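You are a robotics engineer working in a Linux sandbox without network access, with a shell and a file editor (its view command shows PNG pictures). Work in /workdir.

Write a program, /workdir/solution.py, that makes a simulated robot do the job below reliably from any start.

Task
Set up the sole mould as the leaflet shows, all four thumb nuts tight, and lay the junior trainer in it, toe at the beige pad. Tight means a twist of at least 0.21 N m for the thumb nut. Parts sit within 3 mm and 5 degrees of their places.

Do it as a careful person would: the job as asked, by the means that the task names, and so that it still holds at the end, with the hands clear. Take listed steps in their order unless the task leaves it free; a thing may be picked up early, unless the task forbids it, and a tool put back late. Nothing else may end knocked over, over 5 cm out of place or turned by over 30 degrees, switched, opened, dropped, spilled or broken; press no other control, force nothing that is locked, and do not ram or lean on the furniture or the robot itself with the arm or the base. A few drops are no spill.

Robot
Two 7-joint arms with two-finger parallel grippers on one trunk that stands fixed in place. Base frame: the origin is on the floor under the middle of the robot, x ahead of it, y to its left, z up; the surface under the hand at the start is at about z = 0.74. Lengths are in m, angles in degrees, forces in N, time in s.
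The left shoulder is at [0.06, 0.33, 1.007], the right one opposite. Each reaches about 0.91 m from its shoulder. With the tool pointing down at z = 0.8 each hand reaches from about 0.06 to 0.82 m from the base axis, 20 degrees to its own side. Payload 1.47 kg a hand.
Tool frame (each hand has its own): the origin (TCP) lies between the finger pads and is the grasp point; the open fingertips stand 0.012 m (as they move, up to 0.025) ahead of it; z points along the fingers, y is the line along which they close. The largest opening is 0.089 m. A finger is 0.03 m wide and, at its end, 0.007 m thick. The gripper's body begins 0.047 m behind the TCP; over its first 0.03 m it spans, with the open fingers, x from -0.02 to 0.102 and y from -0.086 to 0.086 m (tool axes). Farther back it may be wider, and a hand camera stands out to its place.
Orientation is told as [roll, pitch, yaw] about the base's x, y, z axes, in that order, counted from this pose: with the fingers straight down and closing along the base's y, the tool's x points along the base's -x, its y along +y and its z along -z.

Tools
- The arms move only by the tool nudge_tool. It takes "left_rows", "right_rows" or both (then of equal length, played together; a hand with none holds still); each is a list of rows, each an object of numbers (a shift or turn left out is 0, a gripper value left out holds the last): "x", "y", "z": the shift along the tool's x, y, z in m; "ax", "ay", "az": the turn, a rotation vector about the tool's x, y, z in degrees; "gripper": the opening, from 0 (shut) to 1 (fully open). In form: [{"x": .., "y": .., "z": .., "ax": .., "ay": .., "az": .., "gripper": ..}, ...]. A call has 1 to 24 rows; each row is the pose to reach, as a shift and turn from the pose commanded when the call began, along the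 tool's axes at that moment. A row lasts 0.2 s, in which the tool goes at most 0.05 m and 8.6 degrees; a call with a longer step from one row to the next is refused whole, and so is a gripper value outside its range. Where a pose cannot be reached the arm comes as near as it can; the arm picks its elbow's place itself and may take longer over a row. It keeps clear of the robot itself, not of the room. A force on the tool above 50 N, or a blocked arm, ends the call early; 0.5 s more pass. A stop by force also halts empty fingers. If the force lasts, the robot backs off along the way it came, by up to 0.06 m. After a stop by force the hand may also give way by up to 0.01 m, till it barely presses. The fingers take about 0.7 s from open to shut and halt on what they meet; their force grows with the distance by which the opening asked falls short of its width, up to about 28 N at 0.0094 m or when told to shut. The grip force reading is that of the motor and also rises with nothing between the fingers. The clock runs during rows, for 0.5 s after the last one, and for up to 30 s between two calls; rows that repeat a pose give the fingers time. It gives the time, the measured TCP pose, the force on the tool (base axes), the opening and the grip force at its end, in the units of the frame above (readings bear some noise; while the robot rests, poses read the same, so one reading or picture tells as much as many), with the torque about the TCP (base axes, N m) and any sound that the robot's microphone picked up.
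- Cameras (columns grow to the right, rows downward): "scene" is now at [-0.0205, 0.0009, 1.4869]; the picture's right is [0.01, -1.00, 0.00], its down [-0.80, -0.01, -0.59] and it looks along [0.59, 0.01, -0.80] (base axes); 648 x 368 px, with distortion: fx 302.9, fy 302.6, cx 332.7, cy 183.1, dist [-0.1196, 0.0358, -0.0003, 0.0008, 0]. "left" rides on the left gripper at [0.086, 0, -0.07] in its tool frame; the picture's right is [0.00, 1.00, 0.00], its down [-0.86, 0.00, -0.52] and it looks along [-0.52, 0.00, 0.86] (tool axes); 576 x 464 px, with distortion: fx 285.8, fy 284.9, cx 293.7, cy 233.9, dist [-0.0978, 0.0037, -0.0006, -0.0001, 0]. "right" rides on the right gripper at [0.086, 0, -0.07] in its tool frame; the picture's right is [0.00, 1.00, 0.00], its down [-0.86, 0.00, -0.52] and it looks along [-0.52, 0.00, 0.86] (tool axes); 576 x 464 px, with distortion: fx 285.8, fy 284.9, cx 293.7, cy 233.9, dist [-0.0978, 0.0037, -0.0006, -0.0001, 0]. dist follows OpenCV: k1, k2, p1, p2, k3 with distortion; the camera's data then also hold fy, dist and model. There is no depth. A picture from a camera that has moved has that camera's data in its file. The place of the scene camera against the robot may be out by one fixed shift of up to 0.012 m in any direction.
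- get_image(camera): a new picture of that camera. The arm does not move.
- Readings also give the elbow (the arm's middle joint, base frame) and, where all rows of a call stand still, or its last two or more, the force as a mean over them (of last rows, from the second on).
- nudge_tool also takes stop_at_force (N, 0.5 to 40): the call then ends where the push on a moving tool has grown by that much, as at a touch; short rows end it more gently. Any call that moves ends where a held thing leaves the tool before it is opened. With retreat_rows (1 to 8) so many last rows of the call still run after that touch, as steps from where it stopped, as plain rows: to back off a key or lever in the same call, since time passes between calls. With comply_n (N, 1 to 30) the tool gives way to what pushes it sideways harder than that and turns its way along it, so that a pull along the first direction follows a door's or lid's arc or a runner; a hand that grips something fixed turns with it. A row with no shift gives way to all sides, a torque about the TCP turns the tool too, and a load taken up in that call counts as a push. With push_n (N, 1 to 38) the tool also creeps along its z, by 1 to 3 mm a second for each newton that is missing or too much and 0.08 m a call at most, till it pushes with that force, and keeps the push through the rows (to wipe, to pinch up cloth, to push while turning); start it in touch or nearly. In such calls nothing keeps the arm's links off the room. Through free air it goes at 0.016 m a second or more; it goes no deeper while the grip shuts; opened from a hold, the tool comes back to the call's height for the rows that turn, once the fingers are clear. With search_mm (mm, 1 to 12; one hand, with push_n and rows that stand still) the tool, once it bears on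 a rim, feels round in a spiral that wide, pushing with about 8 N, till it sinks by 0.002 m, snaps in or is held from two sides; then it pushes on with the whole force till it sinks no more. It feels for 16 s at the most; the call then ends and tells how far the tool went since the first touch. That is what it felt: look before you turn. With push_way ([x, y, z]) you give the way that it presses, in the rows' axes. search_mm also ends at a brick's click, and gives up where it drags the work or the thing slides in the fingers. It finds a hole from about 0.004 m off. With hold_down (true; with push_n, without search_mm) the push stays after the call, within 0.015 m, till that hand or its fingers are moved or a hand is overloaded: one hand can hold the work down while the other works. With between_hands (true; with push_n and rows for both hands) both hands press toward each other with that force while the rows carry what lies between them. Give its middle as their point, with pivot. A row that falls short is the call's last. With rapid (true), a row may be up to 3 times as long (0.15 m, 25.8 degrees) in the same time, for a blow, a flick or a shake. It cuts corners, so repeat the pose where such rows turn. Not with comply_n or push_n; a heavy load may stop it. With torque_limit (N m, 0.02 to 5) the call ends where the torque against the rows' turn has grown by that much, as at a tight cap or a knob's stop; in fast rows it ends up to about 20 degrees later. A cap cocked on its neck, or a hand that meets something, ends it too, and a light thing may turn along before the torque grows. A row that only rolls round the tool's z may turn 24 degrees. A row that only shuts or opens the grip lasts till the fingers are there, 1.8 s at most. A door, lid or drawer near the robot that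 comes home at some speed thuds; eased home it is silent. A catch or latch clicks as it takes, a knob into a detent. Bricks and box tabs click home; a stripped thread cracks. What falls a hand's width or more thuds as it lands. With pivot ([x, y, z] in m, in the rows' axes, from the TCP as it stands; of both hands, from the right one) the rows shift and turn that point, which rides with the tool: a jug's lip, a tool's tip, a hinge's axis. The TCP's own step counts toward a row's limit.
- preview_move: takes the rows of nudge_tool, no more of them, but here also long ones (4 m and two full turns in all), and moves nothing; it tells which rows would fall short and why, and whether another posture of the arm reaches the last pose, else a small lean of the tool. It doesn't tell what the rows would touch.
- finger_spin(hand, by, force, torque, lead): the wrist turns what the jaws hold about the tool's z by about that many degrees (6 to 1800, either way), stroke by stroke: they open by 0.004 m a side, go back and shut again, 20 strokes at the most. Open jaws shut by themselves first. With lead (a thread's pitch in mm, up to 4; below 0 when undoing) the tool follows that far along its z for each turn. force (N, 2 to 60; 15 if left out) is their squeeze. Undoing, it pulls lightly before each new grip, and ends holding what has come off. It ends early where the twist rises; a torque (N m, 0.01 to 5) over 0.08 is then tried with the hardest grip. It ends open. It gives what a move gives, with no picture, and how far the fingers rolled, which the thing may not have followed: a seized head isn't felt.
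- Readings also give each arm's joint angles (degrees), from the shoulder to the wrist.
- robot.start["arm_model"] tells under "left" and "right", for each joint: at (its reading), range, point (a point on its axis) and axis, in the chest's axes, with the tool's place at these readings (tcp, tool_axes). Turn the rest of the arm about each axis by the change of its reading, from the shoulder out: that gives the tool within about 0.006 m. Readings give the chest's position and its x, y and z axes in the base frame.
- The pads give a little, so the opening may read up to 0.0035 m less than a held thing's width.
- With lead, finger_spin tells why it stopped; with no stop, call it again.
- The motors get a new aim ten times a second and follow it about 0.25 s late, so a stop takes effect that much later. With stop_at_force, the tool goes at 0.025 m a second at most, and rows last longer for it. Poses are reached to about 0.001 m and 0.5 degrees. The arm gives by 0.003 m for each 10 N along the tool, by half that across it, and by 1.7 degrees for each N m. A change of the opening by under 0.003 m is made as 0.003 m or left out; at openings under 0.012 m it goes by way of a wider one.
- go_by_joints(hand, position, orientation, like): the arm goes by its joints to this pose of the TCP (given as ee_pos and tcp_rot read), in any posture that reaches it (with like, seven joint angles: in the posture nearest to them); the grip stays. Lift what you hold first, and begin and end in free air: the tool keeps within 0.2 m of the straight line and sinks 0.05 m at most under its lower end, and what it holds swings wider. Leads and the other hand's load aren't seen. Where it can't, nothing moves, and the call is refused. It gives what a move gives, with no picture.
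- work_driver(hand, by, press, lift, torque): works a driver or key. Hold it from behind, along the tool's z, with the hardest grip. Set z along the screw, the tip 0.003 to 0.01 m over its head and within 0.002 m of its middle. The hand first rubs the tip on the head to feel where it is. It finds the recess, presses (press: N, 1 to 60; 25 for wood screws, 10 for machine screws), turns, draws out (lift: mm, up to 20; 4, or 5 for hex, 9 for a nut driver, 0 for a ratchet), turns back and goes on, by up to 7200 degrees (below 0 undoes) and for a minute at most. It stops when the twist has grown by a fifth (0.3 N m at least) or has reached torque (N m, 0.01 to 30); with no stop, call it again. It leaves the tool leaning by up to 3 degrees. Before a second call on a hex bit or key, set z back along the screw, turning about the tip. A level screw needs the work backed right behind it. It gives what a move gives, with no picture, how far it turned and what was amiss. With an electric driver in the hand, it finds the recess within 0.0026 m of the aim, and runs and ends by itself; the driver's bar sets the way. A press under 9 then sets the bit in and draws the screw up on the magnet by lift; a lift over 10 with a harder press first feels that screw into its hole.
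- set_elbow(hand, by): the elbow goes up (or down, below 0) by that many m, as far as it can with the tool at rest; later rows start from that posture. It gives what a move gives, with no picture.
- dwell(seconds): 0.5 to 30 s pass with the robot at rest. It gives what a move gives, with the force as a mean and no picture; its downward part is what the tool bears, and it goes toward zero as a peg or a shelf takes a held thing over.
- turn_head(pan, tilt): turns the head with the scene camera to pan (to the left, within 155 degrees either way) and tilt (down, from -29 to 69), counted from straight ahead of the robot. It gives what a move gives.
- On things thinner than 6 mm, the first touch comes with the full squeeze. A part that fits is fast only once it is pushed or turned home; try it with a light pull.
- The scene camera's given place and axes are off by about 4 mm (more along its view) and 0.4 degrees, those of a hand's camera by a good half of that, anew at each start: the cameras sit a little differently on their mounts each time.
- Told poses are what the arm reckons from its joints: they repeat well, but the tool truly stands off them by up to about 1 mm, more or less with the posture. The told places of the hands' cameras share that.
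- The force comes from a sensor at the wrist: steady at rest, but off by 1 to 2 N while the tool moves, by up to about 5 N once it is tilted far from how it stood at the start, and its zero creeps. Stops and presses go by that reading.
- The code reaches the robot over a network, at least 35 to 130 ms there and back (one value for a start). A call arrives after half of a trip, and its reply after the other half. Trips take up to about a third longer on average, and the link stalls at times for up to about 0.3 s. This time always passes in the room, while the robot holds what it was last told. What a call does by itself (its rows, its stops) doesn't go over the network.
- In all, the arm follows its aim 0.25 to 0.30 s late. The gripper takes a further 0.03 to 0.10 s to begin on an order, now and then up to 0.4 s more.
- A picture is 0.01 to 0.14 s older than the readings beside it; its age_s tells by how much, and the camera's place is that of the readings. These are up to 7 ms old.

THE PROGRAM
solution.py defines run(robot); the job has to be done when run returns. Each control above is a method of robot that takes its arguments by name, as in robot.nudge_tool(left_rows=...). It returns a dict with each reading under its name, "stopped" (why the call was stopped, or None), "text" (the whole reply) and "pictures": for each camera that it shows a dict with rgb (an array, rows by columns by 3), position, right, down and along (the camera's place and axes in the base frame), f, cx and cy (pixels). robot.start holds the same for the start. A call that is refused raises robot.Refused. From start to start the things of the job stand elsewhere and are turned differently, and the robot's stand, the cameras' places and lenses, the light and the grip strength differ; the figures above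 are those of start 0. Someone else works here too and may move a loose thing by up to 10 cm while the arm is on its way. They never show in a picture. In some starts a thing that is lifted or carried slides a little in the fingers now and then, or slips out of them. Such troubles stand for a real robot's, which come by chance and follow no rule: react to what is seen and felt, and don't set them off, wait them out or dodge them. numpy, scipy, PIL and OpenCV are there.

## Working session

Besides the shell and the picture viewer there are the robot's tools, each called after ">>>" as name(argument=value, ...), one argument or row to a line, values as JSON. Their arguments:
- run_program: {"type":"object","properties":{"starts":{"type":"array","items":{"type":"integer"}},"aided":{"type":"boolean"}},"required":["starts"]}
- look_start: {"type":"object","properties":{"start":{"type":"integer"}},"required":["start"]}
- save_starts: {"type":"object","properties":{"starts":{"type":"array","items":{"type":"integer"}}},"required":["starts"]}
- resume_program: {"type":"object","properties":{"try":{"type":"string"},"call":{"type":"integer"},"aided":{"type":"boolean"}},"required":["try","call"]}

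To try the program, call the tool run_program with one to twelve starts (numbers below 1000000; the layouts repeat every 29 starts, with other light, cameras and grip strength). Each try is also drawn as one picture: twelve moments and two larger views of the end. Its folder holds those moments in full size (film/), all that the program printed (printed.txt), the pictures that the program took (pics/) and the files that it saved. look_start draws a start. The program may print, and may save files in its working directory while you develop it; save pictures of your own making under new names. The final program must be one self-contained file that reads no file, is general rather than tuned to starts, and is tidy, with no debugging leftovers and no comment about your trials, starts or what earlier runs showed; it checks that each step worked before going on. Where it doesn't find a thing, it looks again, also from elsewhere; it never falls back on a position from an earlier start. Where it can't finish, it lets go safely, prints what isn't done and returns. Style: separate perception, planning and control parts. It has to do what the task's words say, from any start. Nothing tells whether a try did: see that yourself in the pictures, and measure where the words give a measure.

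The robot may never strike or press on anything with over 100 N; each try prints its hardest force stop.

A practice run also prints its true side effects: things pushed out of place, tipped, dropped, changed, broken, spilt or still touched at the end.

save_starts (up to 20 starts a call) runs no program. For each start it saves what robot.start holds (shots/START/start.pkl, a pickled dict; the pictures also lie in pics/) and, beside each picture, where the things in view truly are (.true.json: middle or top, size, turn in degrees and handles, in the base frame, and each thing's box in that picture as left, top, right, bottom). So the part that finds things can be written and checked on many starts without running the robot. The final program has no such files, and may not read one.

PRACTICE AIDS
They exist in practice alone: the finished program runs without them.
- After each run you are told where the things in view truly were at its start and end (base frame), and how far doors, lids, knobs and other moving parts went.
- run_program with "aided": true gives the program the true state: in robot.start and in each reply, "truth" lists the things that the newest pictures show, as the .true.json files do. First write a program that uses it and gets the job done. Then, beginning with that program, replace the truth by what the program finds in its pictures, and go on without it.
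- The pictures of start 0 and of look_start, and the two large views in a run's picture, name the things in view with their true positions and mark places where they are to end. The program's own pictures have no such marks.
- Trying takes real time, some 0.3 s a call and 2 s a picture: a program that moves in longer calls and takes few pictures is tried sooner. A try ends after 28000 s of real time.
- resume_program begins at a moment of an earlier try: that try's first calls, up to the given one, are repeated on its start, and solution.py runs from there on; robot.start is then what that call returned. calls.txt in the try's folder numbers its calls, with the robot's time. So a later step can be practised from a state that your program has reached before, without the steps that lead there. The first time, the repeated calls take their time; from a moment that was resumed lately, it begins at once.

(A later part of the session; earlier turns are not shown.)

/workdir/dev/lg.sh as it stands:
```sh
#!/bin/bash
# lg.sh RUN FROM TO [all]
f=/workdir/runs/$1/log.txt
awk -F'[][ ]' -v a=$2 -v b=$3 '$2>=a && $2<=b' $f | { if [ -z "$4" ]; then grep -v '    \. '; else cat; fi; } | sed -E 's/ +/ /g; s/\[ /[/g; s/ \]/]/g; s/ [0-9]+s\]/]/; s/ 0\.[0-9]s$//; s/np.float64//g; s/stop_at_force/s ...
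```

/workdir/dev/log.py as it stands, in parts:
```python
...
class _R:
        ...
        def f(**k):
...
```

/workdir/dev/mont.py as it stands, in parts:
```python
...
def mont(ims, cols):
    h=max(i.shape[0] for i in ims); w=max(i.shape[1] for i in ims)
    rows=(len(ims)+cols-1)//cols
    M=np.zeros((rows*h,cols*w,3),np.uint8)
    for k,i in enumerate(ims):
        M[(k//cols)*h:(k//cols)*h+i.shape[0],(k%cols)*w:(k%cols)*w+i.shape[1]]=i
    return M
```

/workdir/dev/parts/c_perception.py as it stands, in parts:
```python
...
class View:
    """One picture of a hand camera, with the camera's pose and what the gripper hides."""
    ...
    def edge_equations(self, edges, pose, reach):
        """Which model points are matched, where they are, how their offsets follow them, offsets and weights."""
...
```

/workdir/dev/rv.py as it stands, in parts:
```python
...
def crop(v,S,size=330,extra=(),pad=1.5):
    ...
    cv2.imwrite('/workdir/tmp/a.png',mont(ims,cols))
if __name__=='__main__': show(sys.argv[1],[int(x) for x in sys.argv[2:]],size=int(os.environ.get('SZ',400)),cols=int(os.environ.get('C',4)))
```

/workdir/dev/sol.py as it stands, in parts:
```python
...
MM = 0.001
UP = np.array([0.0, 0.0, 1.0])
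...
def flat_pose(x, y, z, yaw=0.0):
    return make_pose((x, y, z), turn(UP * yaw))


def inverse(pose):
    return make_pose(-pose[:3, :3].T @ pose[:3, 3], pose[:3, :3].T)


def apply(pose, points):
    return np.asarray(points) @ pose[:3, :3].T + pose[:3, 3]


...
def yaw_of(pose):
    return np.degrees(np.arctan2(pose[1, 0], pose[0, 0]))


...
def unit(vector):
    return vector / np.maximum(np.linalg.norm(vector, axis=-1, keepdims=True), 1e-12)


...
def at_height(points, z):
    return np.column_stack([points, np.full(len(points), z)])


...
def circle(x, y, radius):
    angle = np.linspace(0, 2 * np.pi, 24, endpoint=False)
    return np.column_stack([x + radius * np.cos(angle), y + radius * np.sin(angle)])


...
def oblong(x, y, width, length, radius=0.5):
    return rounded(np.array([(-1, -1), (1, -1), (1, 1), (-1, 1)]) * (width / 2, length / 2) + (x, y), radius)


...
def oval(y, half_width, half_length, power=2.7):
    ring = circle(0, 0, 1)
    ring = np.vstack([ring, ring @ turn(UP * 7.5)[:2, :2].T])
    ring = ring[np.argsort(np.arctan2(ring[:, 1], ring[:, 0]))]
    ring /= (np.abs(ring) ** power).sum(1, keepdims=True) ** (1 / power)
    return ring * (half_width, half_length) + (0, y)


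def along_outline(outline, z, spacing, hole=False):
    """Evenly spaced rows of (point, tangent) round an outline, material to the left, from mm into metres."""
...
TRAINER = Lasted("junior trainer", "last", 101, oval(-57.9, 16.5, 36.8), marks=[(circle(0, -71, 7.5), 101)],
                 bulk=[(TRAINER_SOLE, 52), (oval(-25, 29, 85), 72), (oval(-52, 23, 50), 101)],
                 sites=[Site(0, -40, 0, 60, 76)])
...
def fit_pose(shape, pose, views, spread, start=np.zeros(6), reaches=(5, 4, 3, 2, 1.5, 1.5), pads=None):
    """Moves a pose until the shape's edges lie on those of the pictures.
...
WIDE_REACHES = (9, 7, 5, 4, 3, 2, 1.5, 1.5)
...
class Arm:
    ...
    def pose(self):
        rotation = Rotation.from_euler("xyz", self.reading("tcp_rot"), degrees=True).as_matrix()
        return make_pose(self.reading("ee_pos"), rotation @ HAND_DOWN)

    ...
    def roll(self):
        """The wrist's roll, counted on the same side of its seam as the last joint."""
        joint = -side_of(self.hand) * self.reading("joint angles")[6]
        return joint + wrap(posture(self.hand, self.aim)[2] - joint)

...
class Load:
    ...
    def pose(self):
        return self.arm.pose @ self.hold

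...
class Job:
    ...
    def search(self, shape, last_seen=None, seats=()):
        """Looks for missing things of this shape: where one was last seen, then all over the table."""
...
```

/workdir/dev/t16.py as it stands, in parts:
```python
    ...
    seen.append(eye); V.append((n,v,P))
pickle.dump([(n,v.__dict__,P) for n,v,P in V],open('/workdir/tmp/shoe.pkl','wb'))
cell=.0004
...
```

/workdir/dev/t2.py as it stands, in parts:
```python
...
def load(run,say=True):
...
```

View /workdir/tmp/a.png

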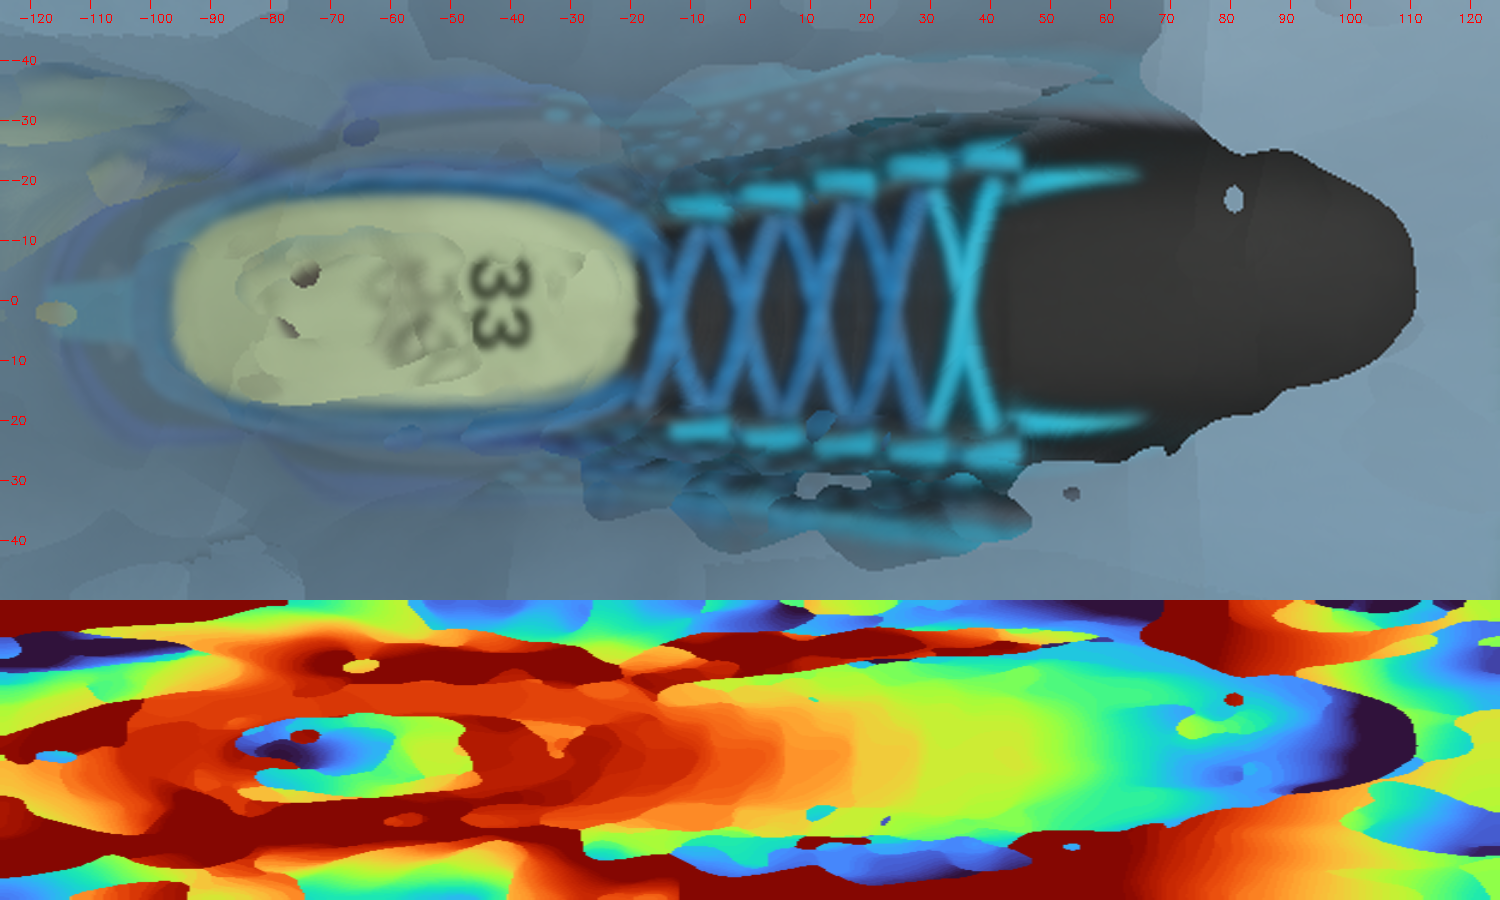

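```bash
cd /workdir/dev; python3 - <<'E'
import json,glob
d=json.load(open('/workdir/shots/2/pics/000_scene.true.json'))
d=d if isinstance(d,list) else d.get('things',d)
for t in d:
    if 'train' in t['name'] or 'shoe' in t['name']: print(t)
print(sorted({t['name'] for t in d}))
E
cat > t17.py <<'E'
from rv import *
V=[]
for n,d,P in pickle.load(open('/workdir/tmp/shoe.pkl','rb')):
    v=View.__new__(View); v.__dict__=d; V.append((n,v,P))
def loop3(o,spacing):
    c=np.vstack([o,o[:1]]); L=np.r_[0,np.cumsum(np.linalg.norm(np.diff(c,axis=0),axis=1))]
    return c,L
def strip_edges(p,k=4):
    a,b,w0,w1=np.array(p[:3]),np.array(p[3:6]),p[6],p[7]
    t=unit(b-a); n=unit(np.cross(t,UP)); out=[]
    for s in (np.arange(k)+.5)/k:
        for sg in (1,-1): out.append(np.r_[(a+(b-a)*s+sg*n*(w0+(w1-w0)*s)/2)*MM,t*sg])
    if w1>2:
        out+= [np.r_[b*MM,-n],np.r_[a*MM,n]]
    return np.array(out)
def gn(f,p,prior,views,reaches=(3,2.5,2,2,1.5,1.5)):
    p0=np.array(p,float); p=p0.copy(); prior=np.array(prior,float)
    for reach in reaches:
        R=[np.diag(1/prior)]; T=[(p0-p)/prior]; res=[]
        for n,v,P in views:
            eye=apply(inverse(P),v.pose[:3,3]); E=f(p,eye)
            fo,pts,sl,o,w=v.edge_equations(E,P,reach)
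            J=np.column_stack([(((f(p+1e-3*e,eye)-E)[fo,:3]@P[:3,:3].T)*sl).sum(1)/1e-3 for e in np.eye(len(p))])
            J[np.abs(J).max(1,initial=0)>30]=0
            R.append(J*w[:,None]*2); T.append(o*w*2); res.append(np.abs(o))
        p+=np.linalg.lstsq(np.vstack(R),np.concatenate(T),rcond=None)[0]
    return p,[round(float(np.median(r)),2) if len(r) else None for r in res]
if __name__=='__main__':
    U=[x for x in V if x[0] not in (684,)]
    S=[(-19,45,60,-21,66,53,4.5,.5),(20,45,60,20,66,53,4.5,.5)]
    S+=[(x,y-5,z+2,x,y+5,z-2,4.3,4.3) for x,y,z in ((-15.5,-8.5,84),(-17.2,3.5,77),(-19.5,15.8,71),(-22,28,65),(-23.8,40.2,60),(21.5,-8.5,82),(23,3.8,76),(24,16,70),(25,28,64),(25.5,40.3,60))]
    for s in S:
        p,r=gn(lambda p,e:strip_edges(p),s,[2,2,4,2,2,4,.7,.7],U if s[1]>20 else U[1:]); print(p,r)
    def rim(p,eye):
        top=along_outline(oval(p[0],p[1],p[2],p[3]),101,4)[:,:]; return top
    def last(p,eye):
        a=np.linspace(0,2*np.pi,48,endpoint=False); r=np.column_stack([np.cos(a),np.sin(a)])
        r/=(np.abs(r)**p[3]).sum(1,keepdims=True)**(1/p[3])
        top=at_height(r*(p[1],p[2])+(p[7],p[0]),p[8])*MM; t=unit(np.roll(top,-1,0)-np.roll(top,1,0))
        side=at_height(r*(p[4],p[5]),-p[6])*MM
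        facing=((eye-top)*np.cross(side,t)).sum(1)>0
        top[facing]+=side[facing]; return np.hstack([top,t])
    print(gn(last,(-57.9,16.5,36.8,2.7,.9,1.9,6.5,0,101),(2,2,2,.3,1,1,2,1,1),V,(4,3,3,2,2,2,1.5,1.5)))
    def th(p,eye):
        a=np.linspace(0,2*np.pi,16,endpoint=False); return np.column_stack([(p[0]+p[3]*np.cos(a))*MM,(p[1]+p[3]*np.sin(a))*MM,0*a+p[2]*MM,-np.sin(a),np.cos(a),0*a])
    print(gn(th,(0,-71,101,7.5),(2,2,2,2),V,(4,3,3,2,2,2,1.5,1.5)))
E
python3 t17.py
```

```text
{'name': 'junior trainer', 'centre': [0.546, -0.351, 0.791], 'size': [0.082, 0.228, 0.101], 'yaw': 103.0, 'tilt': 0, 'foot_top_z': [0.74, 0.841], 'box': [457, 152, 499, 224]}
['beige toe pad', 'brown sole pad', 'grey heel pad', 'heel clamp plate', 'junior trainer', 'slotted cover', 'toe clamp plate', 'wall block', 'yellow side pad']
[-19.85  44.74  56.04 -21.4   65.87  51.03   4.11   0.91] [0.56, 0.16, 0.51, 0.47, 0.2, 0.23]
[20.65 44.82 57.29 20.05 65.84 50.75  4.2   1.17] [0.45, 0.22, 0.28, 0.59, 0.35, 0.58]
[-15.59 -14.16  82.04 -15.58  -3.81  82.62   3.52   4.21] [0.45, 0.16, 0.61, 0.35, 0.44]
[-17.83  -1.48  75.51 -17.26   8.52  75.93   3.27   3.77] [0.32, 0.44, 0.46, 0.28, 0.48]
[-20.37  10.79  70.15 -19.38  20.78  68.88   3.9    3.51] [0.32, 0.68, 0.66, 0.17, 0.26]
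[-22.38  22.92  62.6  -22.12  33.01  62.59   3.83   3.54] [0.19, 0.31, 0.88, 0.64, 0.2, 0.24]
[-24.48  35.39  58.4  -23.99  45.6   57.21   4.36   3.66] [0.53, 0.19, 0.34, 0.56, 0.19, 0.53]
[ 21.77 -13.63  84.13  21.57  -3.32  80.04   2.79   4.38] [0.31, 0.36, 0.34, 0.56, 0.36]
[23.48 -1.13 78.14 22.42  8.88 73.17  3.73  3.78] [0.55, 0.82, 0.61, 0.33, 0.62]
[24.09 10.86 71.65 23.61 20.87 69.58  3.88  3.63] [0.3, 0.42, 0.34, 0.25, 0.22]
[25.13 22.32 62.69 24.9  32.79 64.32  3.78  3.76] [0.35, 0.42, 0.32, 0.17, 0.15, 0.27]
[25.8  35.48 60.58 25.29 45.4  59.58  3.68  4.25] [0.5, 0.28, 1.35, 0.13, 0.17, 0.29]
(array([-57.74,  17.27,  37.45,   2.86,   0.58,   0.63,   7.02,   0.54, 100.18]), [0.37, 0.41, 0.21, 0.99, 0.18, 0.63, 0.47])
(array([  1.17, -71.86, 101.11,   7.33]), [0.22, 0.15, 0.35, 0.23, 0.24, 1.0, 0.92])
```

```bash
cd /workdir/dev; cat > t18.py <<'E'
from t17 import *; from t7 import first_views
import sol
def make(p,mirror=1):
    ey=[(-15.6,21.7),(-17.5,23),(-19.9,23.9),(-22.2,25),(-24.2,25.5)]
    marks=[(circle(1*mirror,-71.8,7.4),101)]+[(oblong(x*mirror,-8.7+12.3*k,3.8,10.2),82-6*k) for k,pair in enumerate(ey) for x in pair]
    marks+=[(np.array([(a-2.1,46),(a+2.1,46),(b,68)])*(mirror,1),54) for a,b in ((-19.9,-21.5),(20.6,20))]
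    class L2(Shape):
        def edges_from(self, eye, aloft=False):
            edges = self.edges.copy()
            rim = edges[:self.rim_count]
            side = np.cross(rim[:, 3:], UP) * p[0]*MM - UP * p[1]*MM
            facing = ((eye - rim[:, :3]) * np.cross(side, rim[:, 3:])).sum(1) > 0
            rim[facing, :3] += side[facing]
            return edges
    return L2("junior trainer","last",p[2],oval(-57.8,p[3],p[4],2.85)+(.6*mirror,0),marks=marks,bulk=TRAINER.bulk)
if __name__=='__main__':
  ims=[]
  for m in (1,-1):
    S=make((.6,7,100.3,17.3,37.4),m)
    for n,v,P in V:
        fs=[fit_pose(S,P@flat_pose(0,-.058,0)@flat_pose(0,0,0,a)@flat_pose(0,.058,0),[v],(20,20,.7,.1,.1,20),reaches=WIDE_REACHES[2:]) for a in (-3,0,3)]
        print(m,n,*['| %.2f %s %.1f'%(f.support,(inverse(P)@f.pose)[:3,3]*1000,yaw_of(inverse(P)@f.pose)) for f in fs])
        if m==1: ims.append(crop(v,[max(fs,key=lambda f:f.support)],500,pad=1.1))
  cv2.imwrite('/workdir/tmp/a.png',mont(ims[:4]+ims[5:],3))
E
python3 t18.py
```

```text
1 676 | 0.44 [ 3.01  0.16 -0.06] -2.2 | 0.77 [0.07 0.08 0.12] 0.2 | 0.45 [-2.88 -0.14  0.21] 2.7
1 678 | 0.38 [ 2.87 -0.37 -0.29] -2.0 | 0.71 [ 0.12 -0.05  0.18] 0.2 | 0.38 [-2.99 -0.34 -0.21] 2.8
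1 680 | 0.55 [ 2.47 -0.47 -0.6 ] -1.9 | 0.81 [-0.34  0.07  0.27] 0.1 | 0.40 [-2.84 -0.47 -0.33] 2.3
1 682 | 0.41 [ 3.07 -0.36 -0.29] -2.4 | 0.74 [ 0.15 -0.08  0.03] 0.5 | 0.43 [-2.83 -0.53 -0.29] 2.7
1 684 | 0.80 [ 0.87 -0.42 -0.09] -0.7 | 0.85 [ 0.03 -0.53 -0.2 ] 0.1 | 0.84 [-0.84 -0.42 -0.09] 0.8
1 721 | 0.46 [ 3.06 -0.24  0.17] -3.3 | 0.76 [-0.17 -0.14  0.21] -0.6 | 0.45 [-3.42 -0.13  0.28] 2.4
1 723 | 0.44 [ 2.9  -0.11  0.18] -3.1 | 0.65 [-0.13 -0.42 -0.21] -0.5 | 0.38 [-3.12 -0.04  0.25] 2.5
-1 676 | 0.57 [ 3.22 -0.02 -0.02] -1.9 | 0.66 [0.69 0.05 0.19] 1.0 | 0.42 [-2.67  0.03  0.23] 3.9
-1 678 | 0.49 [ 3.23 -0.1   0.15] -2.0 | 0.67 [ 0.72 -0.06  0.06] 1.1 | 0.41 [-2.5   0.    0.41] 3.9
-1 680 | 0.43 [ 3.09 -0.14 -0.25] -1.9 | 0.70 [0.57 0.09 0.14] 0.4 | 0.39 [-2.59 -0.21  0.02] 3.3
-1 682 | 0.41 [3.39 0.3  0.1 ] -2.1 | 0.67 [ 0.61 -0.2  -0.17] 1.2 | 0.45 [-2.49 -0.27 -0.26] 3.5
-1 684 | 0.79 [ 2.19 -0.54 -0.18] -0.5 | 0.79 [ 1.23 -0.55 -0.2 ] 0.3 | 0.81 [-0.9  -0.28  0.1 ] 2.0
-1 721 | 0.55 [ 3.29 -0.36  0.06] -2.2 | 0.71 [ 0.24 -0.2   0.17] 0.4 | 0.40 [-3.02 -0.4   0.16] 3.1
-1 723 | 0.44 [ 3.19 -0.28 -0.11] -2.3 | 0.61 [ 0.43 -0.45  0.04] 0.4 | 0.31 [-2.93 -0.47  0.18] 3.1
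```

View /workdir/tmp/a.png

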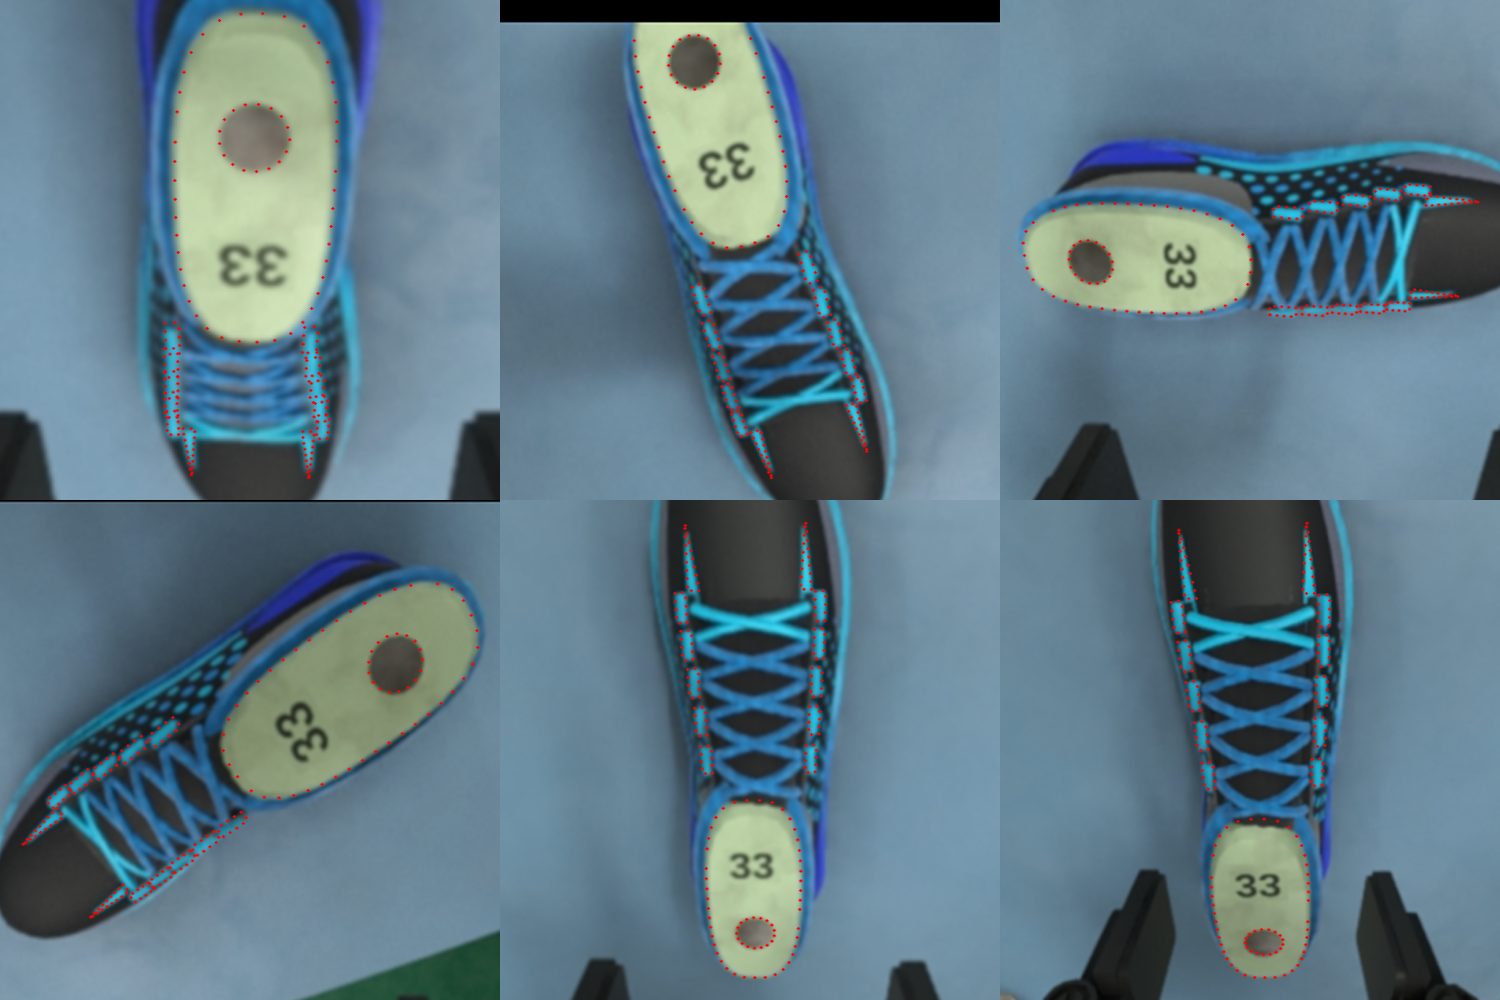

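```bash
cd /workdir/runs/010_start2; ls | head -20; python3 - <<'E'
import pickle,re
t=pickle.load(open('truth.pkl','rb')); print({k:len(v) for k,v in t.items()})
for k in t:
    if 'nut' in k: print(k,t[k][-3:])
import glob
for f in sorted(glob.glob('/workdir/runs/010*/log.txt')):
    w=None; out=[]
    for l in open(f):
        if ' . ' in l and ' w ' in l: w=l.split(' w ')[1].split()[:2]
        m=re.search(r'held (.*pad) (SLID)? ?sup (\S+) shown \S+ \[ *(\S+) +(\S+) *\]',l)
        if m: out.append('%s %s/%s s%s q%s%s'%(m[1][:4],w[0][3:],w[1],m[3],m[5],'!' if m[2] else ''))
    print(f[14:25],' | '.join(out))
E
grep -n STROKES log.txt; cat printed.txt | head
```

```text
calls.txt
film
film.png
log.txt
moves.pkl
pics
printed.txt
rec.pkl
solution.py
states.pkl
truth.pkl
{'brown sole pad': 161, 'wall block': 906, 'slotted cover': 322, 'yellow side pad': 322, 'grey heel pad': 161, 'beige toe pad': 161, 'heel clamp plate': 161, 'toe clamp plate': 161, 'junior trainer': 161, 'thumb nut': 60}
thumb nut [(764, [0.407, 0.08, 0.814], -149.0, 0), (766, [0.407, 0.08, 0.814], -149.0, 0), (768, [0.407, 0.08, 0.814], -149.0, 0)]
010_start0/ sole 58/27.5 s0.70 q2.86 | sole 58/27.7 s1.00 q3.45 | yell 17/27.8 s1.00 q2.78 | yell 17/28.5 s0.94 q0.13 | yell 17/28.1 s1.00 q2.97 | yell 17/28.3 s1.00 q2.46 | beig 549/27.6 s0.94 q3.17 | beig 549/27.6 s0.93 q3.12 | grey 521/25.4 s0.95 q8.81!
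010_start1/ sole 585/26.5 s1.00 q3.3 | sole 585/26.7 s1.00 q2.49 | yell 177/26.9 s1.00 q2.23 | yell 177/26.7 s1.00 q1.94 | yell 171/27.5 s1.00 q2.4 | yell 171/26.8 s0.94 q-0.72 | beig 552/26.6 s1.00 q2.95 | beig 549/27.0 s0.88 q2.59 | grey 519/23.5 s0.97 q8.57! | grey 519/23.2 s0.77 q3.37 | grey 516/23.9 s0.76 q3.29
010_start13 sole 582/27.3 s1.00 q3.43 | sole 582/26.7 s1.00 q3.2 | yell 173/27.3 s1.00 q2.34 | yell 173/27.8 s1.00 q1.83 | yell 173/28.0 s1.00 q2.74 | yell 173/27.8 s1.00 q2.71 | beig 557/27.0 s1.00 q3.52 | beig 557/27.5 s0.99 q2.94 | beig 557/27.1 s0.93 q2.88 | grey 518/23.4 s0.94 q8.7! | grey 518/23.4 s0.73 q4.3 | grey 576/27.8 s0.85 q-2.27
010_start2/ sole 583/20.0 s0.95 q3.49 | sole 583/20.8 s0.98 q2.62 | yell 175/21.1 s1.00 q2.12 | yell 175/21.3 s0.99 q1.51 | yell 175/21.0 s0.99 q2.25 | yell 173/21.2 s1.00 q1.69 | beig 547/20.7 s0.98 q2.71 | beig 547/20.9 s0.92 q2.71 | grey 533/17.3 s0.96 q6.73 | grey 533/17.7 s0.95 q7.45 | grey 569/21.5 s0.98 q0.3
010_start5/ sole 58/26.9 s0.98 q4.12 | sole 58/27.6 s1.00 q3.52 | yell 172/28.2 s1.00 q2.7 | yell 172/28.0 s1.00 q1.97 | yell 172/28.4 s1.00 q2.49 | yell 172/28.4 s1.00 q2.2 | beig 552/27.1 s1.00 q3.16 | beig 552/26.3 s0.92 q2.92 | grey 52/24.3 s0.78 q6.98! | grey 52/23.9 s0.77 q7.13! | grey 516/23.9 s0.83 q7.93!
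010_start9/ sole 643/25.1 s0.96 q3.66 | sole 643/25.1 s0.98 q3.53 | yell 173/26.4 s0.96 q2.72 | yell 173/25.6 s0.98 q1.32 | yell 173/25.2 s0.94 q2.53 | yell 173/26.1 s1.00 q1.97 | beig 556/25.7 s0.96 q3.56! | beig 556/25.0 s0.94 q2.98 | beig 556/25.9 s0.83 q3.19 | grey 528/23.5 s0.79 q4.31 | grey 58/25.8 s0.90 q-1.61
396:[365 534s] STROKES ('left', 0, np.int64(120), np.int64(270)) 0.5s
473:[440 657s] STROKES ('left', 0, np.int64(120), np.int64(270)) 0.5s
547:[512 773s] STROKES ('left', 0, np.int64(105), np.int64(270)) 0.9s
596:[559 869s] STROKES ('left', 0, np.int64(105), np.int64(270)) 0.9s
94, in transfer
    plan = self.close_in(arm, plan, seats)
  File "solution.py", line 1714, in close_in
    raise Mishap(f"the {thing.shape.name} has been moved")
          ~~~~~~^^^^^^^^^^^^^^^^^^^^^^^^^^^^^^^^^^^^^^^^^^
  File "solution.py", line 1899, in _mi
    if len(_S['mis'])>_MOST or _S['n']>1000: raise _Abort()
                                             ^^^^^^^^^^^^^^
<run_path>._Abort
```

```bash
cd /workdir/runs/010_start2; python3 - <<'E'
import pickle
t=pickle.load(open('truth.pkl','rb'))['thumb nut']
last=None
for x in t:
    if x[1:]!=last: print(x)
    last=x[1:]
E
W=150 /workdir/dev/lg.sh 010_start2 535 560 all | sed -E 's/ j \[[^]]*\]//'
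```

```text
(23, [0.686, -0.189, 0.749], -10.0, 0)
(311, [0.407, 0.078, 0.836], 29.0, 1)
(314, [0.407, 0.08, 0.822], 29.0, 0)
(676, [0.407, 0.08, 0.814], -149.0, 0)
[535] . l 1 [407.1 140.2 838.4] F [-0.1, -0.2, 0.2] T [0.04, 0.0, -0.01] w 0.0355 0.0 
[536] . l 14 {'rapid': True} [407.1 140.3 838.4] F [0.1, 0.0, 0.0] T [0.02, 0.03, 0.0] w 0.0355 0.1 
[537] . l 1 [406.8 140.3 838.4] F [-0.1, 0.0, 0.1] T [0.02, 0.03, 0.01] w 0.0271 12.5 
[538] . l 14 {'rapid': True, 'torque_limit': 0.1} [406.8 140. 837.5] F [-3.3, -0.9, 0.9] T [0.0, 0.06, 0.01] w 0.0269 12.3 
[539] . l 1 [408. 140.2 837.] F [0.0, 0.0, 0.3] T [0.02, 0.01, 0.0] w 0.0355 0.0 
[540] . l 14 {'rapid': True} [408. 140. 837.] F [0.1, -0.1, 0.3] T [0.02, 0.03, 0.0] w 0.0355 0.1 
[541] . l 1 [407.1 139.7 837.2] F [-2.8, -0.9, 0.9] T [0.04, 0.0, -0.03] w 0.0269 12.6 
[542] . l 14 {'rapid': True, 'torque_limit': 0.1} [407.2 140.2 836.5] F [-0.4, -0.4, 0.1] T [0.01, 0.0, 0.01] w 0.0271 12.5
[543] . l 1 [407.2 140.2 836.5] F [0.1, -0.2, 0.2] T [0.04, 0.02, 0.0] w 0.0355 0.1 
[544] . l 14 {'rapid': True} [407.8 140. 837.] F [-0.2, -0.5, 0.1] T [0.07, -0.02, -0.01] w 0.0355 0.0 
[545] . l 1 [407.3 139.6 836.5] F [-2.9, -0.4, 0.8] T [0.0, 0.0, 0.02] w 0.0269 12.8 
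[546] . l 14 {'rapid': True, 'torque_limit': 0.1} [407.1 140.1 835.7] F [-0.1, -0.8, -0.1] T [0.03, 0.06, -0.01] w 0.0271 12.4 j [17 -2 12 143 0 39 -1
[547] . l 1 [407.2 140.1 835.7] F [-0.1, 0.0, -0.2] T [0.01, 0.0, 0.0] w 0.0355 0.0 
[548] . l 14 {'rapid': True} [408. 140. 835.8] F [0.0, 0.0, 0.0] T [0.02, 0.01, 0.0] w 0.0355 0.0 
[549] . l 1 [407.3 139.8 835.5] F [-2.4, -2.8, 0.4] T [0.06, -0.01, 0.01] w 0.0271 12.2 
[550] . l 14 {'rapid': True, 'torque_limit': 0.1} [407.3 139.6 835.4] F [-0.5, 0.1, 0.0] T [0.02, 0.05, -0.05] w 0.0276 12.8
[551] . l 1 [407.3 139.6 835.5] F [0.0, -0.2, 0.1] T [0.04, 0.01, 0.0] w 0.0353 0.0 
[552] . l 1 {'rapid': True} [407.2 139.6 835.4] F [0.2, -0.2, -0.1] T [0.03, 0.04, 0.0] w 0.0353 0.1 
[553] . l 1 [407.2 140.2 835.4] F [0.2, 0.0, 0.1] T [-0.03, 0.03, 0.01] w 0.0276 20.9 
[554] . l 1 {'rapid': False} [407.1 140.2 835.4] F [0.3, -0.7, 0.1] T [0.0, -0.02, 0.11] w 0.0271 20.7 
[555] . l 1 {'rapid': False} [407.2 140.5 835.4] F [0.2, -0.1, 0.1] T [0.03, 0.06, 0.28] w 0.0271 20.9 
[556] . l 1 {'rapid': False} [407.3 140.4 835.5] F [-0.6, 0.3, 0.6] T [0.06, -0.04, 0.23] w 0.0271 21.0 
[557] . l 1 {'rapid': False} [407.3 140.5 835.5] F [-0.2, -0.1, 0.0] T [-0.01, -0.02, 0.29] w 0.0271 20.9 
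[558] . l 1 [407.3 140.3 835.5] F [0.1, 0.0, 0.2] T [0.01, 0.02, 0.0] w 0.0355 0.2 
[559] . l 3 [407.1 140.2 876.1] F [-0.2, 0.0, -0.1] T [0.0, -0.01, -0.01] w 0.0355 0.0 
[559] nut turned 2184
[559] STROKES ('left', 0, np.int64(105), np.int64(270))
[560] . l 8 [407.2 79.6 867.3] F [0.1, -0.2, 0.1] T [0.04, 0.03, -0.01] w 0.0355 0.2 
```

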